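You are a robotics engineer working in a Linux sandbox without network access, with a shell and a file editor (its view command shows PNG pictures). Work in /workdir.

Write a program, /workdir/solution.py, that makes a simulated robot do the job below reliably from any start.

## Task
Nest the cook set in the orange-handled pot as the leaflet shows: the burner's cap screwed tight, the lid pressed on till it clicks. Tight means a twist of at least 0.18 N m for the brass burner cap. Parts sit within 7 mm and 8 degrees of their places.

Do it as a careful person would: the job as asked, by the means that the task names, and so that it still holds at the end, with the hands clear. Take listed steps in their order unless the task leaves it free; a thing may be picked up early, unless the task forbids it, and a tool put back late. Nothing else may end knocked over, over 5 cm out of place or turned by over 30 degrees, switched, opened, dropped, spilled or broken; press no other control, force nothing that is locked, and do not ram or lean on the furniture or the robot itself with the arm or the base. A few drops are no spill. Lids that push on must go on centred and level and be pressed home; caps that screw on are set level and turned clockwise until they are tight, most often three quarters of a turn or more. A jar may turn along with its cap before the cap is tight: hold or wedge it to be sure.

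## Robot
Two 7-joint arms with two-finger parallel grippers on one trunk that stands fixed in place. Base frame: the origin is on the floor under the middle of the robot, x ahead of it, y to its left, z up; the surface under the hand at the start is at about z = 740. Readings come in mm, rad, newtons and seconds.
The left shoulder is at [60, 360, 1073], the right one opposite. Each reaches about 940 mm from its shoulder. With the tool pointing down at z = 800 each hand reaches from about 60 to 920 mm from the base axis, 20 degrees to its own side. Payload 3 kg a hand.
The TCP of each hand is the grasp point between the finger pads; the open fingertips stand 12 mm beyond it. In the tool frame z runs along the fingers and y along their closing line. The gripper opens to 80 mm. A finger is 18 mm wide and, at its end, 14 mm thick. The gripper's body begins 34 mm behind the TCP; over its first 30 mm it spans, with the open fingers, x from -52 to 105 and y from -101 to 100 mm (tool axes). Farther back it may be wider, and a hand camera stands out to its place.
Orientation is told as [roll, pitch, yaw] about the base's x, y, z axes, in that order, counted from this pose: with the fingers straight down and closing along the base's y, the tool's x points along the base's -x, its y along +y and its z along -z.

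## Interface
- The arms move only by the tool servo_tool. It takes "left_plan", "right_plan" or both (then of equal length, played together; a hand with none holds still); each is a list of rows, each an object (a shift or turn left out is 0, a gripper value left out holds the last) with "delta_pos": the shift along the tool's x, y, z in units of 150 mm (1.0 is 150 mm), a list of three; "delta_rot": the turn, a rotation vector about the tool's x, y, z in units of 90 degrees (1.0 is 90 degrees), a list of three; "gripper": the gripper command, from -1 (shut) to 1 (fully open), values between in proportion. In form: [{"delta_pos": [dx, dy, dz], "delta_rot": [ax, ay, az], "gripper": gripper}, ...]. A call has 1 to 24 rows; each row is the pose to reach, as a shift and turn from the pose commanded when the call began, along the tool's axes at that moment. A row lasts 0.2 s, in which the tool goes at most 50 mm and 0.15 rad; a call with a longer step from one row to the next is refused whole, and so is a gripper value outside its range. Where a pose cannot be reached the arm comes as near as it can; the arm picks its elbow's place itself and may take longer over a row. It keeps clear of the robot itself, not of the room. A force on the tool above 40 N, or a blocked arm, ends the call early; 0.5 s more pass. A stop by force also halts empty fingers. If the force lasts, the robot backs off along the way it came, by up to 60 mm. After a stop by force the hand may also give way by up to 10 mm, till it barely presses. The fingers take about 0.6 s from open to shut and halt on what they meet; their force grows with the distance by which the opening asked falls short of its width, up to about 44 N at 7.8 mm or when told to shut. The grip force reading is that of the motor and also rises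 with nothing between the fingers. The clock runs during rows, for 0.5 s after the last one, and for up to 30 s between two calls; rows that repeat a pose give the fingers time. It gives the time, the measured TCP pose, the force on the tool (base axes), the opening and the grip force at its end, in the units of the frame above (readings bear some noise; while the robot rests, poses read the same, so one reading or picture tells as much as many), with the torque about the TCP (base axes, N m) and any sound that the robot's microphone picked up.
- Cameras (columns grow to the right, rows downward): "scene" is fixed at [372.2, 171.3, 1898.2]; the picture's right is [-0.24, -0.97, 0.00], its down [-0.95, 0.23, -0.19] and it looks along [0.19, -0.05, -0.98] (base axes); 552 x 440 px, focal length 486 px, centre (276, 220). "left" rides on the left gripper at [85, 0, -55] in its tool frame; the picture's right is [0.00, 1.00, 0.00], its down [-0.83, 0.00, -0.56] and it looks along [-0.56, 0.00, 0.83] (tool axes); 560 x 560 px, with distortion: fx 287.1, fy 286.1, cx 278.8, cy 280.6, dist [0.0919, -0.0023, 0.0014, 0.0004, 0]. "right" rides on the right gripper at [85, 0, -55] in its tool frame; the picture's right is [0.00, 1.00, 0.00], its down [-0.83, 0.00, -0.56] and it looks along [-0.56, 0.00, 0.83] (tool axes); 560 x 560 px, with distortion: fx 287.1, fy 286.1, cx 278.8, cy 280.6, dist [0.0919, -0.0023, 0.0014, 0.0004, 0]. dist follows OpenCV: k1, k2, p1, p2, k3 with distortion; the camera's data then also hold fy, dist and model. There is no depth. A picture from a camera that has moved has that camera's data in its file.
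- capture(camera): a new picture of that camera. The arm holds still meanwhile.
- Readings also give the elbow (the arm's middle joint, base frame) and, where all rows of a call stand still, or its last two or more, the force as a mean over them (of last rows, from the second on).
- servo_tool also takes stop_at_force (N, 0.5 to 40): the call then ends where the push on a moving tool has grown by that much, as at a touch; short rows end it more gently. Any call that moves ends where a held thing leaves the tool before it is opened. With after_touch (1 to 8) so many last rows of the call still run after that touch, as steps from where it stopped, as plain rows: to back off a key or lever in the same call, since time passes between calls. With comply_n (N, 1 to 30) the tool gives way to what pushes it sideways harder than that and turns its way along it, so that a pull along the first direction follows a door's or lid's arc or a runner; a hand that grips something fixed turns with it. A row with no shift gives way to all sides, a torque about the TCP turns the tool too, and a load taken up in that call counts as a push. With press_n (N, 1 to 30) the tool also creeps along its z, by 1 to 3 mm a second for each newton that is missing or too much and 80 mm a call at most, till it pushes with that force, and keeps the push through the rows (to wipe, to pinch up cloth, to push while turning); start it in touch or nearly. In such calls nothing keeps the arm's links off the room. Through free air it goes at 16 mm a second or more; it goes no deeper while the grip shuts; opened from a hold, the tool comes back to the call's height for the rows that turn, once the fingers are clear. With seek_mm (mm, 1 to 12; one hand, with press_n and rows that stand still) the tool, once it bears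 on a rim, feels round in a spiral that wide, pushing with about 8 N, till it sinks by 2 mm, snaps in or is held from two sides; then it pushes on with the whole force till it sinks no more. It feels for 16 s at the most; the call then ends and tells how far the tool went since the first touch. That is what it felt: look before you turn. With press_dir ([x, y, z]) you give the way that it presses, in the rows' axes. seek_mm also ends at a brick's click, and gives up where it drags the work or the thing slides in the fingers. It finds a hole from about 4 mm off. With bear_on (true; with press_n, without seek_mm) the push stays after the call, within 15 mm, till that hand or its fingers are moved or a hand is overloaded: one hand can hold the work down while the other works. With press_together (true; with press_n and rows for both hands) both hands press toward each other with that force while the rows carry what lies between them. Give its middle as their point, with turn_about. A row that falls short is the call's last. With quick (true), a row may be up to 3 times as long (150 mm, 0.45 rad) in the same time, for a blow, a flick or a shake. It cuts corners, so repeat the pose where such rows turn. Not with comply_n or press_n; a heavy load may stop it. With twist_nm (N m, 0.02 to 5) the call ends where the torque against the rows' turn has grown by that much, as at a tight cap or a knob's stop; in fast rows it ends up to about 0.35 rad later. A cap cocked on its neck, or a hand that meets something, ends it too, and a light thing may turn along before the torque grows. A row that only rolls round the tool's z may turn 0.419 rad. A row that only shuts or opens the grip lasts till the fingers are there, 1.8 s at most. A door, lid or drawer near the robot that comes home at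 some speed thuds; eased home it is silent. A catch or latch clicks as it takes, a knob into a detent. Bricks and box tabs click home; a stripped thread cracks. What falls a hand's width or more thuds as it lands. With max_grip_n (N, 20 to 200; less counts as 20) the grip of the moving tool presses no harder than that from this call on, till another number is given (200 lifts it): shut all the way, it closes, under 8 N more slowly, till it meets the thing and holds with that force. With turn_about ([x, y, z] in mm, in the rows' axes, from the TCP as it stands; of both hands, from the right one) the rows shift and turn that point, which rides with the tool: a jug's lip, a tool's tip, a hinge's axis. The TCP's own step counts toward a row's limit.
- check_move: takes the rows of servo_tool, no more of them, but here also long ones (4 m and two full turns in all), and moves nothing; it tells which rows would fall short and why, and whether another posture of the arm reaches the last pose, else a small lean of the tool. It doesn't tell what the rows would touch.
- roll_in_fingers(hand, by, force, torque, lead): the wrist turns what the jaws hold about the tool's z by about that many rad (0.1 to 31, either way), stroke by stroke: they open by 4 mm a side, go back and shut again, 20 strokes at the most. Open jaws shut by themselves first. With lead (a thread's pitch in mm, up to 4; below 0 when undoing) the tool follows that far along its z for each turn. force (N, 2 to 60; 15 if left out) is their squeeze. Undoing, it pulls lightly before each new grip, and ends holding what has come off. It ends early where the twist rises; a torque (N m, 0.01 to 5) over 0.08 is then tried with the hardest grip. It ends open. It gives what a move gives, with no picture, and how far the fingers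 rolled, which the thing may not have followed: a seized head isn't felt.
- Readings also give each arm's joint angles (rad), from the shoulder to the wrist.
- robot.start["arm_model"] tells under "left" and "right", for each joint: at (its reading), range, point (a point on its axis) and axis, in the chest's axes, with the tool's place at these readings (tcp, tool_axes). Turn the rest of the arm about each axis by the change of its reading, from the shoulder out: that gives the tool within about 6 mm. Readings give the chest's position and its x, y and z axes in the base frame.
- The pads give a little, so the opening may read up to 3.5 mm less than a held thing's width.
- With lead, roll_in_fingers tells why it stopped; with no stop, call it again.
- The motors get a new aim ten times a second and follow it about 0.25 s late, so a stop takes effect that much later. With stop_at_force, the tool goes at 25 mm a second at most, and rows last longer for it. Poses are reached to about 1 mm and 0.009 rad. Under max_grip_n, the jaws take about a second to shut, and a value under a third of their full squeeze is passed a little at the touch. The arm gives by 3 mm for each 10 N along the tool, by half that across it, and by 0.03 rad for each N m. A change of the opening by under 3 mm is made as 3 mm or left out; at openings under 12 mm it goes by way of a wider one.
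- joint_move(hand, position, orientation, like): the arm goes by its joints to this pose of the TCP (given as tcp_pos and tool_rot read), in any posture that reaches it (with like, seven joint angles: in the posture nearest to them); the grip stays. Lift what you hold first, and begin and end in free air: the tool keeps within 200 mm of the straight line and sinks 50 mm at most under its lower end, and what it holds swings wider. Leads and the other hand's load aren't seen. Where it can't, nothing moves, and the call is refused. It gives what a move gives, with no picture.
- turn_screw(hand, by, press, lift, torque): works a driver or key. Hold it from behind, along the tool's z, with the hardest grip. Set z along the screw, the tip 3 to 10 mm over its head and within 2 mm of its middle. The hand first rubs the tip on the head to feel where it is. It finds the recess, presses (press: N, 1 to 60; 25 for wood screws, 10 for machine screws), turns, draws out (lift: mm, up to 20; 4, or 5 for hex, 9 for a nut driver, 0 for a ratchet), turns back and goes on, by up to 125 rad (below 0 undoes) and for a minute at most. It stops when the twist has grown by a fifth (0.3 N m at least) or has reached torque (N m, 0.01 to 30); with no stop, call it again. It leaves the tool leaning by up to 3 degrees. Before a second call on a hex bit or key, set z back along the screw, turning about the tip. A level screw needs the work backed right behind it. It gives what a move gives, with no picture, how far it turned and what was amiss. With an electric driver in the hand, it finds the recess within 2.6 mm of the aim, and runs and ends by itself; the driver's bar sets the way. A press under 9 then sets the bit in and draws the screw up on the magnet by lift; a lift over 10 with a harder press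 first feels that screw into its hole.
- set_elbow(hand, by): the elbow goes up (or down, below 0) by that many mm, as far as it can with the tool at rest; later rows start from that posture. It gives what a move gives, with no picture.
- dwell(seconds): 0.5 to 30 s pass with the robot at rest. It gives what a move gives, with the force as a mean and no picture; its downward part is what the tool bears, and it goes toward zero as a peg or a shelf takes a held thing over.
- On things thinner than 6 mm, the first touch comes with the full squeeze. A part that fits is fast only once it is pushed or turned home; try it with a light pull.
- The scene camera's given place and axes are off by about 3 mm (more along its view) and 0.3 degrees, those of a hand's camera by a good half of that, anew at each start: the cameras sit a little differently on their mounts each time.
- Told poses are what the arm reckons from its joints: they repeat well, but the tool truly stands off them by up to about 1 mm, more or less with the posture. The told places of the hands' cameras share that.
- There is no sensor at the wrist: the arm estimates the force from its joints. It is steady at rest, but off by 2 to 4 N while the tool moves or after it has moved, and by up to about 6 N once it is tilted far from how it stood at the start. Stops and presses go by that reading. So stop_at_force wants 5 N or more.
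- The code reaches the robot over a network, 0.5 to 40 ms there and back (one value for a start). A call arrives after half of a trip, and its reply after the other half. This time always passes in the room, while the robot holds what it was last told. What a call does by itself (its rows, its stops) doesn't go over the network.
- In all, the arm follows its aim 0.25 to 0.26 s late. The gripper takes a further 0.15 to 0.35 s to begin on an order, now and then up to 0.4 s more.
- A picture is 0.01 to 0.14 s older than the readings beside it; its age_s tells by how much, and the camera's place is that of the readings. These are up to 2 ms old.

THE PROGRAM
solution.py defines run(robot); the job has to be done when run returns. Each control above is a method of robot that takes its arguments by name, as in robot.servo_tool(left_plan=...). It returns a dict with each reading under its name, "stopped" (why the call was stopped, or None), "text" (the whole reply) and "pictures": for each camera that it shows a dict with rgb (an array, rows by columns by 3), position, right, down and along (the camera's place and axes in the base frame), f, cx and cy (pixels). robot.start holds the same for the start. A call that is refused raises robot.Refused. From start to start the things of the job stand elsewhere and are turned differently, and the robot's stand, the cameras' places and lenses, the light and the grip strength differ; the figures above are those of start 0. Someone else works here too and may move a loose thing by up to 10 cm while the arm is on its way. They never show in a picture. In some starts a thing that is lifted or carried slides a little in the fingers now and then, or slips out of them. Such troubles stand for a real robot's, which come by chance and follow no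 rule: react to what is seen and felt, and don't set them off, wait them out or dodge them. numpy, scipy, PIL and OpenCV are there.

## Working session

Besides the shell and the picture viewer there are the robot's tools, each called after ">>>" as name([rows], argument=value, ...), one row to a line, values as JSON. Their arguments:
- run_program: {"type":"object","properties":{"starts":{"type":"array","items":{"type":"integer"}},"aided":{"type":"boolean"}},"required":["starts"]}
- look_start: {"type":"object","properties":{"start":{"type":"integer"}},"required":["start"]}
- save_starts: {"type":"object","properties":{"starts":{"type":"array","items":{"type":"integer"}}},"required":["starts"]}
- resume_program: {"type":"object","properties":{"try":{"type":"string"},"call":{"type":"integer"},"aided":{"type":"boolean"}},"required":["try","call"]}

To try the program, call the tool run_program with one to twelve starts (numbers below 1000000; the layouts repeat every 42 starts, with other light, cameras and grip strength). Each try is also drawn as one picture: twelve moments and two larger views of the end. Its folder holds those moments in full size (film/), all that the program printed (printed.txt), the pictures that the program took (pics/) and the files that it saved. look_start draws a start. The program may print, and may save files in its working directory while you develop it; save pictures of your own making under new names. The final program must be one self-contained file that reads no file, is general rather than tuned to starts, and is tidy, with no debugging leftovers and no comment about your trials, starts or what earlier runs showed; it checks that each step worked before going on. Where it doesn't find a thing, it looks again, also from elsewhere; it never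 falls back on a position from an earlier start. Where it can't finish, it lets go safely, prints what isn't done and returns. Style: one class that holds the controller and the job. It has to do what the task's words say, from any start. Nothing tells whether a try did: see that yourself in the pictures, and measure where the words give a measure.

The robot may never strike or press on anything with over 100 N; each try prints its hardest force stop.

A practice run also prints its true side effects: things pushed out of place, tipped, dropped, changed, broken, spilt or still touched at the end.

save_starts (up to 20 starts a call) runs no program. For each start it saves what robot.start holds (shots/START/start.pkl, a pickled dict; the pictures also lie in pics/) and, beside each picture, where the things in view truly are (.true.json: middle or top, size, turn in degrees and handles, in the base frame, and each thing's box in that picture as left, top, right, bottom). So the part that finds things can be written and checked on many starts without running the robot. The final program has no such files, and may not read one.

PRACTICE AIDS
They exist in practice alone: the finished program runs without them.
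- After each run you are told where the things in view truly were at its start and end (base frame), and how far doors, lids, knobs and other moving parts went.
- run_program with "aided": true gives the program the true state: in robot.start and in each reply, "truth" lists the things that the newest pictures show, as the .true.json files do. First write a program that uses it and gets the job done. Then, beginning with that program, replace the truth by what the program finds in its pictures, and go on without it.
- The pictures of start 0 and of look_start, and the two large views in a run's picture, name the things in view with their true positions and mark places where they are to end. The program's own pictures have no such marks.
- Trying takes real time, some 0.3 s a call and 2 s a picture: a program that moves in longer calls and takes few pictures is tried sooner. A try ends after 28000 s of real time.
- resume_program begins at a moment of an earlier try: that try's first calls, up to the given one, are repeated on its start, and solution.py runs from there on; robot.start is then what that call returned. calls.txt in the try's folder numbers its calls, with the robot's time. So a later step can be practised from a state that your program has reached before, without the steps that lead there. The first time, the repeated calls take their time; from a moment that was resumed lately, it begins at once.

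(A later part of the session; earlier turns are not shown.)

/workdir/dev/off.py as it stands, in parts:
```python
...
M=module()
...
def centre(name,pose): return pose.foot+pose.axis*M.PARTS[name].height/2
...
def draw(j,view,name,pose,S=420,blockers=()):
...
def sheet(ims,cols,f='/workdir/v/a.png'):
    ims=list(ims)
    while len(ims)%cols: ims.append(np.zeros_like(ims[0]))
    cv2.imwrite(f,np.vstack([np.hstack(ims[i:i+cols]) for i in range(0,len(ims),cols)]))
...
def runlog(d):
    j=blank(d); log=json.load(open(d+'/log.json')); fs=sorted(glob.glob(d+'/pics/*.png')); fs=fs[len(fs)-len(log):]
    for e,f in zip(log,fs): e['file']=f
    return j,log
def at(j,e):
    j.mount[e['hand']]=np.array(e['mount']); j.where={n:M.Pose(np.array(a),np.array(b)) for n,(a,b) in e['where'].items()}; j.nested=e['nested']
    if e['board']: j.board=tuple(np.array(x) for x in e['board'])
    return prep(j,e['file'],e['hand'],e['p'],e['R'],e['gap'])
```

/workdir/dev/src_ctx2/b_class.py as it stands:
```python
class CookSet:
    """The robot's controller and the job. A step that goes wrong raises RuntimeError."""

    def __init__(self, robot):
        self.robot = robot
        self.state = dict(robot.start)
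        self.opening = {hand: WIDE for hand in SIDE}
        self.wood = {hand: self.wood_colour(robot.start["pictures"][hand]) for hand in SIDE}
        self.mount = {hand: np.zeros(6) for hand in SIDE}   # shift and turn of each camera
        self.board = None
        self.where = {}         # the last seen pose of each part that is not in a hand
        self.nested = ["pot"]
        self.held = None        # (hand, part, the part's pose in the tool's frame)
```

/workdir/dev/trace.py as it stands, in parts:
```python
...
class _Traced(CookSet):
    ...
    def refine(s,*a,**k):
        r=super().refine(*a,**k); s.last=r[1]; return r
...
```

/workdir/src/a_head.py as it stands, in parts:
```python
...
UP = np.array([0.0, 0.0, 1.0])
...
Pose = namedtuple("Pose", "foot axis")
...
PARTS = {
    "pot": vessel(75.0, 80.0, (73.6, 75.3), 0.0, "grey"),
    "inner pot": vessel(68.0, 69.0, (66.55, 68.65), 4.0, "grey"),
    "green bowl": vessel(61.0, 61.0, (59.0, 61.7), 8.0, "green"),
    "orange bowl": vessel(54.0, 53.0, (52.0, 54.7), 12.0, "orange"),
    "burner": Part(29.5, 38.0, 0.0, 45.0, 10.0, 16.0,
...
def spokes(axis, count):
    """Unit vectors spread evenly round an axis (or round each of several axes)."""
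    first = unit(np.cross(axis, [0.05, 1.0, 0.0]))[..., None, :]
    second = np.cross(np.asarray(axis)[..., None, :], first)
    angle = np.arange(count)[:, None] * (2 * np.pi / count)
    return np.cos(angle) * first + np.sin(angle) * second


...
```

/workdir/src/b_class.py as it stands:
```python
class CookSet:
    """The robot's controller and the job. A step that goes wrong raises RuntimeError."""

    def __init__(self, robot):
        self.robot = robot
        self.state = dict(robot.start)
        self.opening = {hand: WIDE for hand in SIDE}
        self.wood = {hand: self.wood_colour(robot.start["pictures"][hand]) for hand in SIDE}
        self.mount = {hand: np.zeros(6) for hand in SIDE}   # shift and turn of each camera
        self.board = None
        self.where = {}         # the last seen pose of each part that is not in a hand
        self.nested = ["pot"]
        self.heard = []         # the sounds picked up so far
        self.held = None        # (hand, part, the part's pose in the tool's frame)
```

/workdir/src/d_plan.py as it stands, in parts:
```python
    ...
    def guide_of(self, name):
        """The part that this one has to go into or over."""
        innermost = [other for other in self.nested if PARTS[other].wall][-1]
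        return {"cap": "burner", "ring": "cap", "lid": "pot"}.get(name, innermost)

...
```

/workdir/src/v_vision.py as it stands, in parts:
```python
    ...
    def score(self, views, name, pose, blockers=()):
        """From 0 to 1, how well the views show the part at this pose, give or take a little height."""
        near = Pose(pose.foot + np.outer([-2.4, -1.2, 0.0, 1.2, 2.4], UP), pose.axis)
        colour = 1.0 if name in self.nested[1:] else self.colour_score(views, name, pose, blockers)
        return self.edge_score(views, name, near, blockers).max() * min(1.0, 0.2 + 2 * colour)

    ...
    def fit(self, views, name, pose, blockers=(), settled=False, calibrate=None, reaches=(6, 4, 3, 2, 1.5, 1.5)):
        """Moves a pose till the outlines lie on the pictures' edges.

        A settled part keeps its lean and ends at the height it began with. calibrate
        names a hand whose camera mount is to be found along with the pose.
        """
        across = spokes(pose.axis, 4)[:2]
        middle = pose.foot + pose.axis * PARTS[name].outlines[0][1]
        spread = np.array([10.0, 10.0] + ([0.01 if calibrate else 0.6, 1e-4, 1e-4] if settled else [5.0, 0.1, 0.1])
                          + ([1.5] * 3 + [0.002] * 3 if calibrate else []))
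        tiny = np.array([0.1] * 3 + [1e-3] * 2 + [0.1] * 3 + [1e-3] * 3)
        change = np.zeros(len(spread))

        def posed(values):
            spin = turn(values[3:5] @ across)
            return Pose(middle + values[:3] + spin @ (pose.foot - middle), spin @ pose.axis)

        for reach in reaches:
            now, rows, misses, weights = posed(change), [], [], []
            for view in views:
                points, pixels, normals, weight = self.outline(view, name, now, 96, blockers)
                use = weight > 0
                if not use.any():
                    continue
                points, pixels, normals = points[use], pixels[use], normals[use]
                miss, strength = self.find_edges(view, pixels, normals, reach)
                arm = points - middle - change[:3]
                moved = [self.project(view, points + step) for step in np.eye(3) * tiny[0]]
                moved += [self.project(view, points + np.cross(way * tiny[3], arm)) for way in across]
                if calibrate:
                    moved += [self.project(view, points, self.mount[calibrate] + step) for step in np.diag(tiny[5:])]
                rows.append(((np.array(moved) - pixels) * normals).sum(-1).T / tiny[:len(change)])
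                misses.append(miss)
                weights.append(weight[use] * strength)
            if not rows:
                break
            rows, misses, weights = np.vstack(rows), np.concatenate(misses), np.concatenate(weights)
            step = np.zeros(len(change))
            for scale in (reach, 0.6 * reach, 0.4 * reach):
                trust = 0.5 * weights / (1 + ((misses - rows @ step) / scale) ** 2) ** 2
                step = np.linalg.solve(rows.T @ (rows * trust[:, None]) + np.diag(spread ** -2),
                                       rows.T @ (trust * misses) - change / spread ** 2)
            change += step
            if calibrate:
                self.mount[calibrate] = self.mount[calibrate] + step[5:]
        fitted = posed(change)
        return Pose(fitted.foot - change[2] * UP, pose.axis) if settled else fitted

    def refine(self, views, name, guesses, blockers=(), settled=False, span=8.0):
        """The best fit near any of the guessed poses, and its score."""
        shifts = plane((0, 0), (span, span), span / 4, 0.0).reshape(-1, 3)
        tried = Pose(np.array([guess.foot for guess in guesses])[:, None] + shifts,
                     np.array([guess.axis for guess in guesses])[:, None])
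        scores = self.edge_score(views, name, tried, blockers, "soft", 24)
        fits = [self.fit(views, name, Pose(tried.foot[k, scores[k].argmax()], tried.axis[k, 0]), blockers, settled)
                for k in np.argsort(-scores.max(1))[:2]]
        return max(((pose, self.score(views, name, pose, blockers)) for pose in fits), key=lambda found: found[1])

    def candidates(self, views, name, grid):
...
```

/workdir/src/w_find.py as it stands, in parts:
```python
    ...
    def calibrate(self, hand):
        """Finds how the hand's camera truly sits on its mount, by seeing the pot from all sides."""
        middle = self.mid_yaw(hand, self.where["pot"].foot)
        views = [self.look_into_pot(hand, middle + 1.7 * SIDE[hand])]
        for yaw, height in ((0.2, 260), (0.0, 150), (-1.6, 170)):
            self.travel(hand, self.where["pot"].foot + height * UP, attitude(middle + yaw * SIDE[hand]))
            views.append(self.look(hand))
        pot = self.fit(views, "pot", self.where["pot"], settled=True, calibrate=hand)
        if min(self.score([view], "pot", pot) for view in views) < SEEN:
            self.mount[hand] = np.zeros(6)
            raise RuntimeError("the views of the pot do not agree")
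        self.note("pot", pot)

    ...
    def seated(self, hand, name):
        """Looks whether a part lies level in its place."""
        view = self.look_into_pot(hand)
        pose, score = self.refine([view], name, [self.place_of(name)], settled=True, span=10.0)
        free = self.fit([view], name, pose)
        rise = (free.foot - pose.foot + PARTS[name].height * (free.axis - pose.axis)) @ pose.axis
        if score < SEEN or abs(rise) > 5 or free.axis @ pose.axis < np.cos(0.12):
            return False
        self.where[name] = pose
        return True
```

```bash
cd /workdir; cat dev/trace.py dev/off.py dev/res.py; ls dev runs
```

```text
# ---- dev tracing
import json as _json, time as _time, traceback as _tb
np.set_printoptions(precision=1, suppress=True, linewidth=200)
_N={'orange-handled pot':'pot','bright inner pot':'inner pot','green camp bowl':'green bowl','orange camp bowl':'orange bowl','brass spirit burner':'burner','black simmer ring':'ring','red windshield':'windshield','brass burner cap':'cap','cook set lid':'lid'}
class _Robot:
    def __init__(s,r): s.r=r; s.start=r.start; s.Refused=r.Refused; s.n=0; s.truth={}; s.yaw={}; s.pics=0
    def __getattr__(s,k):
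        f=getattr(s.r,k)
        def g(**a):
            s.n+=1; r=f(**a)
            for x in r.get('truth') or []:
                if x['name'] in _N:
                    c=np.array(x['centre'],float)
                    if x['name'].startswith('orange-h'): y=np.radians(x['yaw']); c[:2]+=3.5*np.array([-np.sin(y),np.cos(y)])
                    s.truth[_N[x['name']]]=(c,x['tilt']); s.yaw[_N[x['name']]]=x['yaw']
            if k=='servo_tool' and ((r['stopped'] and 'as much as was asked' not in r['stopped']) or r.get('heard') or 'seek_mm' in a): print('   [%d] stop:'%s.n,(r['stopped'] or '')[:140],'| heard',r.get('heard'), 'SEEK' if 'seek_mm' in a else '')
            return r
        return g
def _f(p): return '%s t%.1f'%(p.foot,np.degrees(np.arccos(min(1,abs(p.axis[2])))))
class _Traced(CookSet):
    log=[]
    def say(s,*a): print('[%d %.0fs]'%(s.robot.n,s.state['clock']),*a)
    def err(s,n,p):
        if n not in s.robot.truth: return ''
        c,t=s.robot.truth[n]; return 'err %s T%d'%(p.foot+p.axis*PARTS[n].height/2-c,t)
    def look(s,h):
        v=super().look(h); s.robot.pics+=1
        s.log.append(dict(hand=h,call=s.robot.n,p=v['tool'][0].tolist(),R=v['tool'][1].tolist(),gap=s.state[h+'_finger_gap'],mount=s.mount[h].tolist(),mounts={k:m.tolist() for k,m in s.mount.items()},wood={k:np.array(m).tolist() for k,m in s.wood.items()},held=s.held and [s.held[1],s.held[2].foot.tolist(),s.held[2].axis.tolist()],where={n:[p.foot.tolist(),p.axis.tolist()] for n,p in s.where.items()},nested=list(s.nested),board=s.board and [s.board[0].tolist(),s.board[1].tolist()],truth={n:[c.tolist(),t] for n,(c,t) in s.robot.truth.items()}))
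        return v
    def refine(s,*a,**k):
        r=super().refine(*a,**k); s.last=r[1]; return r
    def survey(s):
        super().survey(); s.say('survey',{n:_f(p) for n,p in s.where.items() if n not in s.nested[1:]})
    def locate(s,v,n):
        r=super().locate(v,n)
        if n!='pot' or r>1.5: s.say(' locate',n,_f(s.where[n]),'off %.1f sc %.2f'%(r,s.last),s.err(n,s.where[n]))
        return r
    def calibrate(s,h):
        super().calibrate(h); s.say('calib',h,s.mount[h][:3],np.degrees(s.mount[h][3:])*10,_f(s.where['pot']),s.err('pot',s.where['pot']))
    def plan_grip(s,n,a=(),ignore=()):
        r=super().plan_grip(n,a,ignore)
        if ignore: return r
        s.say('GRIP',n,r[0][0],'yaw %.2f side %d slant %.2f'%r[0][1:],r[1],'%.1f'%r[2]); return r
    def plan_spot(s,o):
        r=super().plan_spot(o); s.say(' spot',r[0].foot,'from',o); return r
    def rel(s):
        T=s.robot.truth
        if 'pot' not in T: return ''
        P=T['pot'][0]
        return 'TRUE '+' '.join('%s(%.0f,%.0f%s)'%(n[:3],*(T[n][0]-P)[:2],'' if T[n][1]<2 else ' t%d'%T[n][1]) for n in list(PARTS)[1:] if n in T and np.linalg.norm((T[n][0]-P)[:2])<50)
    def see_load(s,v):
        b=s.held[2]; p=super().see_load(v); s.say(' load',s.held[1],'was',_f(b),'now',_f(s.held[2]),'sc %.2f gap %.1f'%(s.last,s.state[s.held[0]+'_finger_gap']),p and s.err(s.held[1],p)); return p
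    def confirm(s,v,ns,b=()):
        o=[]
        for n in ns:
            super().confirm(v,[n],b); o.append('%s(%.1f,%.1f|%.2f)'%(n[:3],*s.off_axis(n)[:2],s.last))
        s.say(' nest',*o,'' if b else s.rel())
    def aim(s,n):
        r=super().aim(n); s.aimed=r[0]; return r
    def release(s,p):
        h=s.held[0]; s.say(' release over aim',s.tool(h)[0]-getattr(s,'aimed',0),'F',np.array(s.state[h+'_force']),'gap',s.state[h+'_finger_gap'],'grip',s.state[h+'_gripper_force']); super().release(p)
    def seated(s,h,n):
        r=super().seated(h,n); s.say('SEAT',n,r,'sc %.2f'%s.last,r and s.err(n,s.where[n])); return r
    def nudge(s,h,n):
        s.say(' NUDGE',n); super().nudge(h,n)
    def slide(s,h,n):
        s.say(' SLIDE',n); super().slide(h,n)
    def press(s,h,f):
        a=s.tool(h)[0]; super().press(h,f)
        if f>21: s.say('  press',f,a,'->',s.tool(h)[0]-a,'F',np.array(s.state[h+'_force']))
    def twist(s,h,a,l,**k):
        r=super().twist(h,a,l,**k); s.say('  twist %.1f sink %.1f'%(a,r[0]),r[1],s.tool(h)[0],'F',np.array(s.state[h+'_force'])); return r
    def run_cap_down(s):
        Y=s.robot.yaw; s.rel0=Y.get('cap',0)-Y.get('burner',0); super().run_cap_down()
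    def true_up(s):
        super().true_up(); Y=s.robot.yaw
        if s.nested[-1]=='cap' and Y: s.say('CAPTURN',720+(s.rel0-Y['cap']+Y['burner'])%360)
def _summary(j):
    P=j.robot.truth.get('pot')
    print(j.rel()); print('END calls',j.robot.n,'pics',j.robot.pics,'clock %.0f cpu %.0f'%(j.state['clock'],_time.process_time()))
def run(robot):
    j=_Traced(_Robot(robot))
    try: _work(j)
    except Exception: print(_tb.format_exc()[-1500:])
    _json.dump(j.log,open('log.json','w')); _summary(j)
def _work(j): j.work()
import sys, glob, json, os, types, time
import numpy as np, cv2
sys.path.insert(0,'/workdir/dev')
import cam
np.set_printoptions(precision=2,suppress=True,linewidth=170)
def module(files=None):
    src=open('/workdir/src/a_head.py').read()
    if os.path.exists('/workdir/src/b_class.py'): src+=open('/workdir/src/b_class.py').read()
    else: src+='class CookSet:\n'
    for f in sorted(glob.glob('/workdir/src/[c-y]_*.py')): src+=open(f).read()
    m=types.ModuleType('m'); exec(compile(src,'src','exec'),m.__dict__); return m
M=module()
LONG={'inner':'inner pot','green':'green bowl','orange':'orange bowl','shield':'windshield'}
NAMES={'orange-handled pot':'pot','bright inner pot':'inner pot','green camp bowl':'green bowl','orange camp bowl':'orange bowl','brass spirit burner':'burner','black simmer ring':'ring','red windshield':'windshield','brass burner cap':'cap','cook set lid':'lid','cook set board':'board'}
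def blank(d=None):
    j=M.CookSet.__new__(M.CookSet); j.mount={'left':np.zeros(6),'right':np.zeros(6)}; j.where={}; j.board=None; j.nested=["pot"]
    if d: j.wood={h:j.wood_colour(cam.load(f'{d}/pics/000_{h}.png')) for h in ('left','right')}
    return j
def prep(j,f,hand,p=None,R=None,gap=80):
    c=cam.load(f)
    if R is None:
        A=np.array([[0,1,0],[-0.829,0,-0.559],[-0.559,0,0.829]]); U,_,V=np.linalg.svd(np.array([c['right'],c['down'],c['along']]).T@A); R=U@V; p=np.array(c['position'])-R@[85,0,-55]
    v=j.prepare(c,hand,np.array(p),np.array(R),gap); v['rgb']=c['rgb']; return v
def dataset(d,j):
    log=json.load(open(d+'/log.json')); fs=sorted(glob.glob(d+'/pics/*.png'))[3:]
    assert len(log)==len(fs)
    T={}
    for e,f in zip(log,fs):
        e['tag']=LONG.get(e['tag'],e['tag']); e['truth']={LONG.get(k,k):v for k,v in e['truth'].items()}
        e['file']=f; e['view']=prep(j,f,e['hand'],e['p'],e['R'],e['gap']); T.update(e['truth'])
    return log,T
def true_centre(name,t):
    c=np.array(t['centre'],float)
    if name=='pot':
        y=np.radians(t['yaw']); c[:2]+=3.5*np.array([-np.sin(y),np.cos(y)])
    return c
def centre(name,pose): return pose.foot+pose.axis*M.PARTS[name].height/2
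def tilt(pose): return np.degrees(np.arccos(min(1,pose.axis[2])))
def draw(j,view,name,pose,S=420,blockers=()):
    pts,px,n,w=j.outline(view,name,pose,72,blockers)
    A=px.reshape(-1,2).clip(0,560); m=(A.min(0)+A.max(0))/2; k=S/((A.max(0)-A.min(0)).max()*1.2)
    Mx=np.array([[-k,0,S/2+k*m[0]],[0,-k,S/2+k*m[1]]])
    im=cv2.warpAffine(view['rgb'][:,:,::-1].copy(),Mx,(S,S),flags=cv2.INTER_CUBIC).clip(0,255).astype(np.uint8).copy()
    for i in range(len(px)):
        for (x,y),ww in zip(px[i]@Mx[:,:2].T+Mx[:,2],w[i]):
            if ww>0: cv2.circle(im,(int(x*16),int(y*16)),13,[(255,0,255),(255,255,0),(0,0,255),(255,0,0),(0,255,0),(255,255,255)][i%6],-1,cv2.LINE_AA,4)
    return im
def sheet(ims,cols,f='/workdir/v/a.png'):
    ims=list(ims)
    while len(ims)%cols: ims.append(np.zeros_like(ims[0]))
    cv2.imwrite(f,np.vstack([np.hstack(ims[i:i+cols]) for i in range(0,len(ims),cols)]))
DIRS=sorted(glob.glob('/workdir/runs/017_start*'))
def runlog(d):
    j=blank(d); log=json.load(open(d+'/log.json')); fs=sorted(glob.glob(d+'/pics/*.png')); fs=fs[len(fs)-len(log):]
    for e,f in zip(log,fs): e['file']=f
    return j,log
def at(j,e):
    j.mount[e['hand']]=np.array(e['mount']); j.where={n:M.Pose(np.array(a),np.array(b)) for n,(a,b) in e['where'].items()}; j.nested=e['nested']
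    if e['board']: j.board=tuple(np.array(x) for x in e['board'])
    return prep(j,e['file'],e['hand'],e['p'],e['R'],e['gap'])
"""res.py RUN CALL body.py : build solution.py for resuming at a capture call with the logged state."""
import sys, json, subprocess
sys.path.insert(0,'/workdir/dev')
import off
d='/workdir/runs/'+sys.argv[1]; call=int(sys.argv[2])
log=json.load(open(d+'/log.json')); e=[x for x in log if x['call']<=call][-1]
wood=e.get('wood') or {h:w.tolist() for h,w in off.blank(d).wood.items()}
mount={h:([x['mount'] for x in log if x['hand']==h and x['call']<=call+200] or [[0]*6])[-1] for h in ('left','right')}
if 'mounts' in e: mount=e['mounts']
st=dict(e=e,wood=wood,mount=mount,call=call)
src='''
_ST=%r
def run(robot):
    r=_Robot(robot); r.n=_ST['call']; e=_ST['e']
    keep=CookSet.wood_colour; CookSet.wood_colour=lambda s,p: np.zeros(2)
    r.start=dict(robot.start,pictures={'left':None,'right':None})
    j=_Traced(r); CookSet.wood_colour=keep
    j.wood={h:np.array(w) for h,w in _ST['wood'].items()}; j.mount={h:np.array(w,float) for h,w in _ST['mount'].items()}
    j.where={n:Pose(np.array(a),np.array(b)) for n,(a,b) in e['where'].items()}; j.nested=list(e['nested'])
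    j.board=e['board'] and tuple(np.array(x) for x in e['board'])
    r.truth={n:(np.array(c),t) for n,(c,t) in e['truth'].items()}
    if 'left_tcp_pos' not in j.state: j.state.update(robot.dwell(seconds=0.5))
    for h in SIDE: j.opening[h]=min(WIDE,j.state[h+'_finger_gap'])
    if e['held']: j.held=(e['hand'],e['held'][0],Pose(np.array(e['held'][1]),np.array(e['held'][2]))); j.opening[e['hand']]=0.0
    try: _body(j)
    except Exception: print(_tb.format_exc()[-1500:])
    _json.dump(j.log,open('log.json','w')); _summary(j)
def _truth(j,tag,cam='scene'):
    j.robot.capture(camera=cam); T=j.robot.truth; P=T['pot'][0]
    print(tag,' '.join('%%s(%%.0f,%%.0f,%%.0f|%%d)'%%(n[:3],*(T[n][0]-[P[0],P[1],0]),T[n][1]) for n in PARTS if n in T and np.linalg.norm((T[n][0]-P)[:2])<60),'yaw',[j.robot.yaw.get(n) for n in ('orange bowl','burner','cap')])
'''%st
open('/workdir/dev/_extra.py','w').write(src+open(sys.argv[3]).read())
subprocess.run(['/workdir/dev/build.sh','trace','dev/_extra.py'])
dev:
_extra.py
b1.py
b2.py
b3.py
base.py
build.sh
cam.py
collect.py
e1.py
e2.py
e3.py
e4.py
e5.py
e6.py
e7.py
mounts.pkl
off.py
res.py
s1.py
src_ctx2
t1.py
t10.py
t11.py
t12.py
t13.py
t14.py
t2.py
t3.py
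t4.py
t5.py
t6.py
t7.py
t8.py
t9.py
trace.py

runs:
004_start0
005_start32
006_start32
007_start32
008_start32
009_start32
010_start32
011_start32
012_start32
013_start32
014_start32
015_start32
016_start32
017_start0
017_start10
017_start17
017_start24
017_start3
017_start30
017_start41
017_start8
018_start32
019_start10
019_start32
020_start32
021_start10
022_start10
022_start32
023_start32
024_start32
025_start32
```

```bash
cd /workdir; cat dev/t12.py; cat runs/022_start32/printed.txt | head -250
```

```text
import sys; sys.path.insert(0,'dev')
from off import *
for d in sys.argv[1:]:
  j,log=runlog('runs/'+d)
  for i,e in enumerate(log):
    if e['held'] or 'pot' not in e['where']: continue
    P=np.array(e['where']['pot'][0]); R=np.array(e['R'])
    if np.linalg.norm(np.array(e['p'])-(P+[0,0,170]-15*R[:,0]))>6: continue
    v=at(j,e); out=[]
    for n,(c,t) in e['truth'].items():
        if n in j.where and np.linalg.norm(np.array(c)[:2]-P[:2])<15:
            if n in('burner','cap') and any(k in j.where and np.linalg.norm(j.where[k].foot[:2]-P[:2])<15 for k in (('cap','ring') if n=='burner' else ('ring',))): continue
            g=M.Pose(np.append(j.where[n].foot[:2],c[2]-M.PARTS[n].height/2),M.UP)
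            a,s=j.refine([v],n,[g],settled=True,span=6.0); b=j.fit([v],n,a)
            out.append('%s %.2f e(%.1f,%.1f) dz%.1f t%.1f'%(n[:3],s,*(centre(n,a)-c)[:2],(centre(n,b)-centre(n,a))[2],tilt(b)))
    print(e['call'],e['hand'][0],' | '.join(out))
[18 26s] survey {'pot': '[638.5  -9.4 755. ] t0.0', 'inner pot': '[572.9 187.7 755. ] t0.0', 'green bowl': '[ 553.4 -181.3  755. ] t0.0', 'orange bowl': '[703.5 361.8 755. ] t0.0', 'burner': '[786.2  27.  755. ] t0.0', 'cap': '[ 734.7 -216.5  755. ] t0.0', 'ring': '[783.5 156.1 755. ] t0.0', 'windshield': '[550.2 365.1 755. ] t0.0', 'lid': '[ 786.4 -387.5  755. ] t0.0'}
[20 41s]  locate pot [641.1  -7.3 755. ] t0.0 off 3.4 sc 0.52 err [2.6 2.7 0. ] T0
[20 41s] GRIP pot right yaw 1.41 side 1 slant 0.00 True 0.3
[22 46s]  locate pot [639.6  -9.7 755. ] t0.0 off 2.9 sc 0.70 err [1.1 0.3 0. ] T0
[29 55s]  load pot was [ -0.3 -72.5  82.3] t0.4 now [ -3.8 -69.2  80.9] t2.0 sc 0.54 gap 2.6 err [-2.   3.5  2.3] T1
[29 55s]  spot [638.  -4. 755.] from [635.8  -5.4 864.3]
[32 64s]  release over aim [568.5  10.9 837.3] F [-1.6 -0.9 -0.6] gap 2.6 grip 40.2
[39 78s]  locate pot [639.3  -9.2 755. ] t0.0 off 5.8 sc 0.68 err [-0.2 -1.9  0. ] T0
[45 88s] calib left [-0.6  0.9  1.2] [-0.7 -0.1 -0.1] [639.3  -8.2 755. ] t0.0 err [-0.2 -0.9  0. ] T0
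[49 100s]  locate pot [643.3  -6.9 755. ] t0.0 off 4.2 sc 0.50 err [3.8 0.4 0. ] T0
[55 110s] calib right [ 0.2 -0.8  2.6] [-0.2  0.4  0.2] [641.   -7.7 755. ] t0.0 err [ 1.5 -0.4  0. ] T0
[55 110s] GRIP inner pot left yaw -1.19 side -1 slant 0.00 True 0.3
[59 120s]  locate inner pot [574.4 186.5 755. ] t0.0 off 2.0 sc 0.65 err [ 1.4 -2.5 -0.5] T0
[61 122s]  locate inner pot [574.4 186.3 755. ] t0.0 off 0.2 sc 0.67 err [ 1.4 -2.7 -0.5] T0
[67 132s]  load inner pot was [-0.1 65.6 71.1] t0.4 now [ 0.8 64.8 71.9] t0.6 sc 0.73 gap 3.0 err [ 0.6 -0.4  0.4] T1
[67 132s]  nest pot(0.0,0.0|0.80) 
[70 141s]  release over aim [-0.   0.3 18.5] F [-1.1 -0.4 -0.8] gap 3.0 grip 40.5
[74 145s] SEAT inner pot True sc 0.87 err [-0.2 -0.6 -0.5] T0
[76 146s]  nest inn(-2.3,-0.3|0.87) TRUE inn(-2,-1)
[76 146s] GRIP green bowl right yaw 1.21 side 1 slant 0.00 True 0.3
[79 154s]  locate green bowl [ 553.1 -183.7  755. ] t0.0 off 2.4 sc 0.87 err [ 0.1 -1.7 -0.5] T0
[81 156s]  locate green bowl [ 553.  -183.7  755. ] t0.0 off 0.2 sc 0.83 err [-0.  -1.7 -0.5] T0
[87 166s]  load green bowl was [ -0.7 -58.9  63.4] t0.5 now [ -3.2 -56.6  63.4] t1.1 sc 0.54 gap 3.7 err [-0.4  3.5  0.7] T0
[87 166s]  nest pot(0.0,0.0|0.90) inn(-2.6,0.7|0.75) 
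[90 174s]  release over aim [-0.3  0.3 23. ] F [-2.   1.3  2.5] gap 3.7 grip 39.4
[94 179s] SEAT green bowl True sc 0.83 err [-0.7  0.5  0.5] T0
[96 180s]  nest inn(-2.1,-0.2|0.95) gre(-1.8,-2.9|0.85) TRUE inn(-2,-1) gre(-1,-5)
[96 180s] GRIP orange bowl left yaw -0.86 side -1 slant 0.00 True 0.4
[99 188s]  locate orange bowl [703.3 363.4 755. ] t0.0 off 1.6 sc 0.90 err [ 0.3 -0.6 -0.5] T0
[101 190s]  locate orange bowl [703.2 363.4 755. ] t0.0 off 0.1 sc 0.88 err [ 0.2 -0.6 -0.5] T0
[107 201s]  load orange bowl was [-0.5 52.7 55.1] t0.3 now [-0.9 52.1 54.4] t1.1 sc 0.72 gap 3.3 err [ 1.1 -0.5  1.2] T1
[107 201s]  nest pot(0.0,0.0|0.86) gre(-1.5,-4.7|0.90) 
[109 208s]  release over aim [-1.1 -0.1 28.4] F [-1.7 -0.4 -1.6] gap 3.3 grip 39.9
[113 212s] SEAT orange bowl True sc 0.89 err [ 0.1 -0.8  0.5] T0
[115 214s]  nest inn(-2.1,-0.8|0.94) gre(-1.5,-4.6|0.93) ora(-3.3,-4.6|0.90) TRUE inn(-2,-1) gre(-1,-5) ora(-3,-5)
[115 214s]  NUDGE green bowl
[123 225s]  nest inn(-2.1,-0.5|0.96) gre(0.1,-0.9|0.93) ora(-1.7,-0.9|0.90) TRUE inn(-2,-1) gre(-0,-1) ora(-2,-1)
[123 225s] GRIP burner left yaw -2.96 side 1 slant 0.15 False 2.2
[126 233s]  locate burner [786.3  28.3 755. ] t0.0 off 1.3 sc 0.90 err [ 0.3 -0.7  0. ] T0
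[128 234s]  locate burner [786.3  28.4 755. ] t0.0 off 0.1 sc 0.89 err [ 0.3 -0.6  0. ] T0
[133 242s]  load burner was [-5.1  0.3 40.6] t8.7 now [-5.3  1.  40.4] t9.5 sc 0.85 gap 45.5 err [ 0.7 -0.2  0.2] T0
[133 242s]  spot [702. 140. 755.] from [786.5  28.7 866.2]
[136 253s]  release over aim [115.2 161.6 -24.4] F [-0.3 -1.5 -2.2] gap 45.5 grip 40.0
[138 256s] GRIP burner left yaw -2.25 side 1 slant 0.00 True 0.8
[141 259s]  locate burner [700.7 139.2 755. ] t0.0 off 1.6 sc 0.86 err [-0.3 -0.8  0. ] T0
[143 260s]  locate burner [700.8 139.4 755. ] t0.0 off 0.2 sc 0.87 err [-0.2 -0.6  0. ] T0
[149 270s]  load burner was [-0.5 -0.  40.4] t0.4 now [-1.   0.4 40.3] t1.1 sc 0.90 gap 45.1 err [ 0.3 -0.4  0.5] T0
[149 270s]  nest pot(0.0,0.0|0.80) ora(-2.2,-1.3|0.93) 
[152 279s]  release over aim [ 0.8 -0.3  0.2] F [-0.4 -1.   0.3] gap 45.1 grip 39.9
[157 284s] SEAT burner True sc 0.92 err [ 0.2 -0.4  0. ] T0
[159 285s]  nest inn(-2.4,-0.7|0.94) gre(-0.4,-1.3|0.94) ora(-2.3,-1.4|0.93) bur(-0.0,-0.1|0.92) TRUE inn(-2,-1) gre(-0,-1) ora(-2,-2) bur(-0,-1)
[159 285s]  NUDGE orange bowl
[167 297s]  nest inn(-1.9,-0.7|0.95) gre(0.4,-1.2|0.94) ora(-0.1,-0.7|0.92) bur(1.5,0.6|0.91) TRUE inn(-2,-1) gre(-0,-1) ora(-0,-1) bur(2,0)
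[167 297s] GRIP cap right yaw 0.92 side 1 slant 0.00 True 0.4
[170 306s]  locate cap [ 734.6 -218.   755. ] t0.0 off 1.5 sc 0.87 err [ 0.6 -1.   0.5] T0
[172 308s]  locate cap [ 734.2 -218.3  755. ] t0.0 off 0.5 sc 0.86 err [ 0.2 -1.3  0.5] T0
[178 318s]  load cap was [-0.2 -0.  15.2] t0.3 now [-2.2 -0.8 14.6] t0.6 sc 0.62 gap 53.3 err [ 1.3  0.5 -0.3] T0
[178 318s]  nest pot(0.0,0.0|0.65) bur(0.6,-1.0|0.92) 
[181 326s]  release over aim [-0.4  0.1  0.6] F [-1.2 -0.8  2. ] gap 53.3 grip 39.9
[186 330s] SEAT cap True sc 0.87 err [ 0.1 -0.4 -0.5] T0
[194 348s]   twist 1.7 sink 0.5 False [639.2 -10.1 820.1] F [-1.4  1.3  8. ]
[195 351s]   twist 1.7 sink 0.4 False [639.1 -10.1 819.7] F [-2.2  0.4  8.9]
[196 354s]   twist 1.7 sink 0.5 False [639.  -10.  819.2] F [ 0.6 -0.8  8. ]
[206 378s]   twist 1.7 sink 0.4 False [639.5  -9.5 819.5] F [-1.8  0.9  5.5]
[207 381s]   twist 1.7 sink 0.5 False [639.4  -9.2 819. ] F [-0.3  1.4  6.3]
[208 384s]   twist 1.7 sink 0.8 False [639.8  -8.9 818.2] F [-0.8 -0.3  5.8]
[219 409s]   twist 1.7 sink 0.4 False [639.5  -9.  816.8] F [-1.6  1.1  7.1]
[220 412s]   twist 1.7 sink 0.5 False [639.8  -9.3 816.3] F [-0.4 -0.2  8.3]
[221 415s]   twist 1.7 sink 0.5 False [639.8  -9.6 815.8] F [ 1.3 -0.7  6.3]
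[231 439s]   twist 1.7 sink 0.3 False [639.9  -9.8 816.1] F [-0.2  0.5  5.2]
[232 442s]   twist 1.7 sink 0.1 False [640.2  -9.9 816. ] F [-0.4 -0.5  7.8]
[241 461s]   press 20.0 [640.3  -9.1 816.7] -> [-0.8 -0.6 -1.1] F [-0.3  1.  17.8]
[242 464s]   twist 1.8 sink 0.2 False [640.2 -10.5 815.4] F [ 0.9 -1.4 17. ]
[250 480s]   press 20.0 [641.1  -9.9 816.6] -> [-0.8  0.2 -0.7] F [-0.5 -0.2 18.8]
[251 483s]   twist 1.8 sink 0.4 False [640.3 -10.1 815.5] F [ 0.5  0.7 17.2]
[259 500s]   press 20.0 [641.1  -9.4 816.9] -> [-0.6 -0.1 -0.8] F [-1.1 -1.9 18.1]
[260 504s]   twist 1.8 sink 0.4 False [640.4 -10.3 815.7] F [-0.5 -0.3 18.7]
Trouble: the cap does not get tight
[282 537s] survey {'ring': '[782.9 157.6 755. ] t0.0', 'windshield': '[550.  366.5 755. ] t0.0', 'lid': '[ 784.2 -388.7  755. ] t0.0', 'pot': '[638.5  -8.  755. ] t0.0'}
[289 558s]   press 20.0 [639.5 -10.1 816.5] -> [-1.4  0.2 -0.6] F [-1.1 -1.  18. ]
   [290] stop: stopped in row 4 (right hand): the torque grew by the amount asked; the commanded pose is now the measured one | heard None 
[290 560s]   twist 1.8 sink -0.5 True [637.7  -9.7 816.4] F [-1.6 -0.7  3. ]
[292 563s]   press 20.0 [637.7  -9.7 816.4] -> [-0.3  0.2 -0.7] F [-0.4 -0.7 20. ]
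[293 565s]   twist 0.7 sink 0.3 False [637.3  -9.7 815.4] F [-0.9 -0.5 19.2]
[299 572s]  locate pot [640.5  -7.7 755. ] t0.0 off 2.1 sc 0.92 err [ 1.1 -0.4  0. ] T0
[299 572s]  nest inn(-3.7,0.4|0.94) gre(-2.0,0.2|0.91) ora(-4.5,1.2|0.92) cap(-0.2,-2.7|0.87) TRUE inn(-3,0) gre(-2,0) ora(-4,1) bur(-0,-3) cap(-0,-3)
[299 572s]  NUDGE inner pot
[307 584s]  nest inn(0.4,-1.1|0.93) gre(-3.1,-1.6|0.90) ora(-5.7,-0.7|0.91) cap(-0.8,-4.2|0.85) TRUE inn(-0,-1) gre(-3,-1) ora(-6,0) bur(-1,-4) cap(-1,-4)
[307 584s]  NUDGE orange bowl
[315 594s]  locate pot [639.4  -9.  755. ] t0.0 off 1.9 sc 0.91 err [-0.1 -1.7  0. ] T0
[315 594s]  nest inn(0.3,0.8|0.90) gre(-4.3,2.8|0.85) ora(-0.7,1.4|0.89) cap(-0.3,-2.6|0.87) TRUE inn(-0,-1) gre(-3,-1) ora(-1,0) bur(-0,-4) cap(-0,-4)
[315 594s]  NUDGE green bowl
[323 606s]  nest inn(0.7,-0.2|0.95) gre(0.8,-1.3|0.95) ora(3.2,-0.1|0.94) cap(4.2,-4.3|0.84) TRUE inn(-0,-1) gre(-0,-2) ora(3,-1) bur(3,-5) cap(3,-5)
[323 606s]  NUDGE orange bowl
[331 616s]  nest inn(0.6,0.8|0.88) gre(0.7,-1.2|0.88) ora(0.6,-0.4|0.91) cap(2.6,-4.8|0.85) TRUE inn(-0,-1) gre(-0,-2) ora(-0,-1) bur(2,-6) cap(2,-6)
[331 616s]  SLIDE cap
[342 631s]  nest inn(0.5,0.7|0.92) gre(0.6,-1.2|0.87) ora(0.6,-0.4|0.89) cap(0.8,-0.2|0.85) TRUE inn(-0,-1) gre(-0,-2) ora(-0,-1) bur(1,-1) cap(1,-1)
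[342 631s] CAPTURN 885.0
[342 631s] GRIP ring left yaw -0.68 side 1 slant 0.00 True 0.4
[345 641s]  locate ring [783.2 157.6 755. ] t0.0 off 0.3 sc 0.73 err [ 0.2 -0.4  0. ] T0
[347 642s]  locate ring [783.2 157.6 755. ] t0.0 off 0.0 sc 0.75 err [ 0.2 -0.4  0. ] T0
[353 653s]  load ring was [-0.7  0.1 15.3] t0.1 now [-0.3 -0.4 14.8] t0.4 sc 0.81 gap 60.7 err [ 0.2 -0.8  0.8] T0
[353 653s]  nest pot(0.0,0.0|0.77) cap(0.1,-1.6|0.82) 
[356 660s]  release over aim [-0.1 -0.8  0.9] F [-2.1 -1.   1.1] gap 60.7 grip 39.8
[361 665s] SEAT ring True sc 0.91 err [ 0.4 -0.8  0. ] T0
[363 666s]  nest inn(0.7,-0.6|0.94) gre(0.7,-2.1|0.94) ora(0.6,-1.7|0.93) rin(0.5,-2.7|0.91) TRUE inn(-0,-1) gre(-0,-2) ora(-0,-2) bur(-0,-3) cap(-0,-3) rin(-0,-3)
[363 666s]  SLIDE ring
[374 680s]  nest inn(0.8,-0.5|0.95) gre(0.7,-2.0|0.94) ora(-0.1,-1.7|0.93) rin(-1.4,-0.2|0.90) TRUE inn(-0,-1) gre(-0,-2) ora(-0,-2) bur(-1,-1) cap(-1,-1) rin(-2,-1)
[374 680s] GRIP windshield left yaw -0.85 side -1 slant 0.00 True 0.3
[376 684s]  locate windshield [550.6 366.1 755. ] t0.0 off 0.7 sc 0.86 err [ 0.6 -0.9  0. ] T0
[378 686s]  locate windshield [550.5 366.1 755. ] t0.0 off 0.1 sc 0.88 err [ 0.5 -0.9  0. ] T0
[384 698s]  load windshield was [-0.1 45.9 50. ] t0.2 now [-1.6 45.3 49.7] t0.4 sc 0.79 gap 2.2 err [ 0.7 -1.2  0.1] T0
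[384 698s]  nest pot(0.0,0.0|0.83) ora(-0.1,-1.3|0.94) 
[387 705s]  release over aim [-0.   0.5 20.7] F [-1.6  0.2 -0.6] gap 2.2 grip 40.3
[391 709s] SEAT windshield True sc 0.91 err [ 0.1 -1.7  0. ] T0
[393 710s]  nest inn(0.7,-0.6|0.93) gre(0.7,-2.0|0.95) ora(-0.1,-1.7|0.95) win(-0.6,-0.4|0.91) rin(-1.3,-0.2|0.91) TRUE inn(-0,-1) gre(-0,-2) ora(-0,-2) bur(-1,-1) cap(-1,-1) rin(-2,-1) win(-1,0)
[393 710s] GRIP lid right yaw 0.67 side 1 slant 0.00 True 0.4
[396 720s]  locate lid [ 784.6 -388.8  755. ] t0.0 off 0.4 sc 0.87 err [-0.4 -0.8  0. ] T0
[398 721s]  locate lid [ 784.5 -388.8  755. ] t0.0 off 0.1 sc 0.89 err [-0.5 -0.8  0. ] T0
[404 734s]  load lid was [-0.5 -0.1 26.2] t0.2 now [ 0.5 -0.9 25.9] t1.2 sc 0.78 gap 22.9 err [-1.2 -2.4  0.2] T0
[404 734s]  nest pot(0.0,0.0|0.51) 
[409 743s]   press 15.0 [639.3  -7.7 856.2] -> [-0.7 -0.4  0. ] F [ 3.2 -0.2 13.5]
   [410] stop:  | heard snap 
[411 746s]   press 22.0 [638.6  -8.1 856.2] -> [ 0.   0.1 -1.2] F [ 3.1 -0.5 21.1]
[412 748s]  release over aim [ 0.2 -0.2 -0.9] F [-0.7 -2.4  5.1] gap 22.9 grip 39.8
[416 753s] SEAT lid True sc 0.86 err [-1.1 -1.1  1. ] T0
The cook set is nested, the cap tight and the lid home.
TRUE inn(-0,-1) gre(-0,-2) ora(-1,-2) bur(-1,-1) cap(-1,-1) rin(-2,-1) win(-1,0) lid(1,0)
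END calls 417 pics 79 clock 758 cpu 33
```

```bash
cd /workdir; nproc; cat > dev/cases.py <<'EOF'
"""Regression cases for refine(): from logged runs."""
import sys; sys.path.insert(0,'/workdir/dev')
from off import *
RUNS=['019_start10','019_start32','022_start10','022_start32']
def cases(d):
    j,log=runlog('/workdir/runs/'+d)
    final={h:([x['mount'] for x in log if x['hand']==h])[-1] for h in ('left','right')}
    for i,e in enumerate(log):
        if 'pot' not in e['where'] and not e['held']: continue
        e['mount']=final[e['hand']]
        v=at(j,e); T={n:(np.array(c),t) for n,(c,t) in e['truth'].items()}
        p,R=v['tool']; out=[]
        def flat(n): return M.Pose(T[n][0]-M.UP*M.PARTS[n].height/2,M.UP)
        if e['held']:
            n=e['held'][0]; g=M.Pose(p+R@np.array(e['held'][1]),R@np.array(e['held'][2]))
            out.append(('load',n,g,(),False))
            if n!='pot' and np.linalg.norm((g.foot-j.where['pot'].foot)[:2])<50:
                B=[(n,M.Pose(T[n][0]-g.axis*M.PARTS[n].height/2,g.axis))]
                for k in dict.fromkeys(['pot',j.guide_of(n)]):
                    if T[k][1]<2: out.append(('peek',k,flat(k),B,True))
        else:
            P=j.where['pot'].foot
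            if np.linalg.norm(p-(P+[0,0,170]-15*R[:,0]))<8:
                inn=[n for n in M.PARTS if n in T and np.linalg.norm((T[n][0]-P)[:2])<15]
                if 'lid' in inn: inn=['lid']
                solid=[n for n in inn if not M.PARTS[n].wall]
                for n in inn:
                    if n in solid[:-1] or T[n][1]>1: continue
                    out.append(('nest',n,flat(n),(),True))
            else:
                c=[n for n in j.where if n in T and n not in j.nested[1:] and np.linalg.norm((j.where[n].foot-p)[:2])<M.PARTS[n].radius*(M.PARTS[n].wall>0)+25 and p[2]-j.where[n].foot[2]<M.PARTS[n].height+120]
                for n in c[:1]:
                    if T[n][1]<1: out.append(('loose',n,flat(n),(),False))
        for kind,n,g,B,st in out: yield j,v,e,kind,n,g,B,st,T[n][0]
EOF
cat > dev/t15.py <<'EOF'
import sys; sys.path.insert(0,'/workdir/dev')
from cases import *
from multiprocessing import Pool
def one(d):
    cv2.setNumThreads(1); rng=np.random.default_rng(1); res=[]
    for j,v,e,kind,n,g,B,st,c in cases(d):
        for rep in range(3):
            g2=M.Pose(g.foot+np.append(rng.uniform(-1,1,2)*(1.5 if kind=='load' else 4),0),g.axis)
            t=time.process_time(); a,s=j.refine([v],n,[g2],B,settled=st,span=6.0 if kind!='loose' else 10.0)
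            res.append((d,e['call'],kind,n,centre(n,a)-c,s,time.process_time()-t,np.degrees(np.arccos(min(1,a.axis@g.axis)))))
    return res
if __name__=='__main__':
    runs=sys.argv[1:] or RUNS
    with Pool(4) as P: R=sum(P.map(one,runs),[])
    for kind in ('loose','load','peek','nest'):
        E=np.array([np.hypot(*r[4][:2]) for r in R if r[2]==kind]); S=np.array([r[5] for r in R if r[2]==kind])
        print(kind,len(E),'rms %.2f max %.1f >2: %d  score min %.2f p10 %.2f med %.2f  t %.2f'%(np.sqrt((E**2).mean()),E.max(),(E>2).sum(),S.min(),np.percentile(S,10),np.median(S),np.mean([r[6] for r in R if r[2]==kind])))
    seen=set()
    for r in R:
        if np.hypot(*r[4][:2])>2.2 and r[:4] not in seen: seen.add(r[:4]); print(*r[:5],'%.2f t%.1f'%(r[5],r[7]))
EOF
export OMP_NUM_THREADS=1; time python3 dev/t15.py
```

```text
2
loose 285 rms 1.16 max 2.4 >2: 14  score min 0.64 p10 0.72 med 0.85  t 0.02
load 141 rms 1.70 max 5.3 >2: 27  score min 0.51 p10 0.64 med 0.77  t 0.01
peek 90 rms 1.43 max 9.1 >2: 3  score min 0.59 p10 0.71 med 0.81  t 0.02
nest 870 rms 1.09 max 2.9 >2: 11  score min 0.34 p10 0.85 med 0.92  t 0.01
019_start10 99 loose orange bowl [ 1.92  1.15 -0.9 ] 0.86 t0.2
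019_start10 106 load orange bowl [1.97 2.59 1.77] 0.76 t0.6
019_start10 149 nest green bowl [0.5  2.33 0.  ] 0.87 t0.0
019_start10 352 load windshield [ 2.56 -1.24 -1.07] 0.79 t0.5
019_start10 371 peek pot [2.24 8.81 0.  ] 0.62 t0.0
019_start32 306 load windshield [ 3.51 -3.92 -1.23] 0.64 t0.9
022_start10 30 load pot [1.89 3.95 1.98] 0.55 t1.0
022_start10 98 nest green bowl [0.33 2.91 0.  ] 0.83 t0.0
022_start10 100 nest green bowl [0.07 2.74 0.  ] 0.83 t0.0
022_start10 118 load orange bowl [4.54 0.14 0.88] 0.68 t0.5
022_start10 173 nest green bowl [1.68 2.08 0.  ] 0.88 t0.0
022_start10 193 loose cap [-0.18  2.2   1.17] 0.88 t1.3
022_start10 195 loose cap [-0.17  2.37  1.28] 0.88 t1.0
022_start10 319 load ring [-0.16  2.2   0.16] 0.87 t0.6
022_start32 29 load pot [-1.79  1.39  0.66] 0.59 t0.5
022_start32 87 load green bowl [-0.38  3.65  0.61] 0.55 t0.6
022_start32 172 loose cap [-0.94 -2.01  2.39] 0.85 t0.3
022_start32 384 load windshield [ 2.57 -2.09 -1.07] 0.77 t0.8
022_start32 404 peek pot [-1.73 -1.72  0.  ] 0.59 t0.0
real	0m25.949s
user	0m47.522s
sys	0m2.680s
```

```bash
cd /workdir; cp -r src dev/src_ctx3; python3 - <<'EOF'
import re
p='src/v_vision.py'; s=open(p).read()
s=s.replace('''        """Moves a pose till the outlines lie on the pictures' edges.

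''','''        """Moves a pose till the outlines lie on the pictures' edges; gives it and how closely they do.

''')
s=s.replace('''            if not rows:
                break
''','''            if not rows:
                return pose, 0.0
''')
s=s.replace('''                weights.append(weight[use] * strength)
''','''                weights.append(weight[use] * strength)
                seen += weight.sum()
''')
s=s.replace("now, rows, misses, weights = posed(change), [], [], []","now, rows, misses, weights, seen = posed(change), [], [], [], 10.0")
s=s.replace('''        return Pose(fitted.foot - change[2] * UP, pose.axis) if settled else fitted
''','''        closeness = weights @ np.exp(-((misses - rows @ step) / 0.7) ** 2) / seen
        return Pose(fitted.foot - change[2] * UP, pose.axis) if settled else fitted, closeness
''')
s=s.replace('''        fits = [self.fit(views, name, Pose(tried.foot[k, scores[k].argmax()], tried.axis[k, 0]), blockers, settled)
                for k in np.argsort(-scores.max(1))[:2]]
        return max(((pose, self.score(views, name, pose, blockers)) for pose in fits), key=lambda found: found[1])
''','''        fits = [self.fit(views, name, Pose(tried.foot[k, scores[k].argmax()], tried.axis[k, 0]), blockers, settled)[0]
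                for k in np.argsort(-scores.max(1))[:2]]
        rough = max(fits, key=lambda pose: self.score(views, name, pose, blockers))
        # A rim shows as two edges side by side, so the fit is shaken in case it has locked onto the wrong one.
        starts = [Pose(rough.foot + shift, rough.axis) for shift in [0 * UP, *(2.5 * spokes(UP, 6))]]
        starts += guesses[:1] * (len(guesses) == 1)
        pose = max((self.fit(views, name, start, blockers, settled, reaches=(3, 2, 1.5, 1.5)) for start in starts),
                   key=lambda found: found[1])[0]
        return pose, self.score(views, name, pose, blockers)
''')
open(p,'w').write(s)
p='src/w_find.py'; s=open(p).read()
s=s.replace('settled=True, calibrate=hand)','settled=True, calibrate=hand)[0]').replace('free = self.fit([view], name, pose)','free = self.fit([view], name, pose)[0]')
open(p,'w').write(s)
EOF
export OMP_NUM_THREADS=1; time python3 dev/t15.py
```

```text
loose 285 rms 1.17 max 2.6 >2: 15  score min 0.64 p10 0.73 med 0.85  t 0.06
load 141 rms 1.60 max 5.3 >2: 25  score min 0.46 p10 0.67 med 0.78  t 0.05
peek 90 rms 1.43 max 9.0 >2: 6  score min 0.51 p10 0.61 med 0.82  t 0.06
nest 870 rms 1.07 max 2.0 >2: 1  score min 0.34 p10 0.85 med 0.92  t 0.06
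019_start10 99 loose orange bowl [ 2.08  1.14 -1.03] 0.85 t0.3
019_start10 352 load windshield [ 2.6  -1.28 -1.11] 0.79 t0.5
019_start10 371 peek pot [2.19 8.76 0.  ] 0.61 t0.0
019_start32 96 loose inner pot [ 1.62 -1.64 -0.69] 0.65 t0.5
019_start32 306 load windshield [ 3.55 -3.94 -1.26] 0.64 t0.9
022_start10 30 load pot [1.9  1.75 1.83] 0.46 t0.1
022_start10 118 load orange bowl [4.17 0.29 1.  ] 0.68 t0.5
022_start10 193 loose cap [-0.18  2.22  1.21] 0.88 t1.3
022_start10 195 loose cap [-0.18  2.42  1.35] 0.88 t1.0
022_start10 319 load ring [-0.19  2.2   0.16] 0.89 t0.6
022_start10 371 load windshield [-1.69  2.6   1.8 ] 0.80 t0.8
022_start32 29 load pot [-1.32 -1.91  1.23] 0.69 t1.1
022_start32 43 loose pot [ 0.53 -2.56 -0.25] 0.65 t0.3
022_start32 87 load green bowl [4.12 2.22 0.28] 0.55 t0.5
022_start32 172 loose cap [-0.96 -2.05  2.48] 0.85 t0.2
022_start32 178 load cap [-0.35 -2.21  0.91] 0.80 t1.1
022_start32 384 load windshield [ 2.51 -2.16 -1.14] 0.77 t0.9
real	0m56.991s
user	1m46.767s
sys	0m2.420s
```

```bash
cd /workdir; cat > dev/t16.py <<'EOF'
import sys; sys.path.insert(0,'/workdir/dev')
from cases import *
want={('019_start10',371,'peek','pot'),('019_start32',306,'load','windshield'),('022_start10',118,'load','orange bowl'),('022_start32',87,'load','green bowl'),('022_start10',30,'load','pot'),('022_start32',384,'load','windshield')}
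ims=[]
for d in RUNS:
    for j,v,e,kind,n,g,B,st,c in cases(d):
        if (d,e['call'],kind,n) in want:
            a,s=j.refine([v],n,[g],B,settled=st,span=6.0)
            print(d,e['call'],n,centre(n,a)-c,s,'prior',centre(n,g)-c, e['truth'][n][1])
            ims.append(draw(j,v,n,a,560,B))
sheet(ims,3)
EOF
python3 dev/t16.py
```

```text
019_start10 371 pot [0.52 0.47 0.  ] 0.7583305832143132 prior [0. 0. 0.] 0
019_start32 306 windshield [ 2.4  -0.69  0.5 ] 0.6351989153860611 prior [-0.26  0.71 -0.42] 0
022_start10 30 pot [0.46 2.8  1.48] 0.687008011117923 prior [1.85 1.03 2.36] 8
022_start10 118 orange bowl [3.9  0.49 1.11] 0.6699146019674965 prior [ 0.17  0.84 -0.4 ] 0
022_start32 87 green bowl [4.21 2.33 0.18] 0.5476048079435681 prior [0.93 0.67 0.82] 0
022_start32 384 windshield [ 0.7  -1.16  0.09] 0.7845784932984171 prior [ 1.04  0.39 -0.13] 0
```

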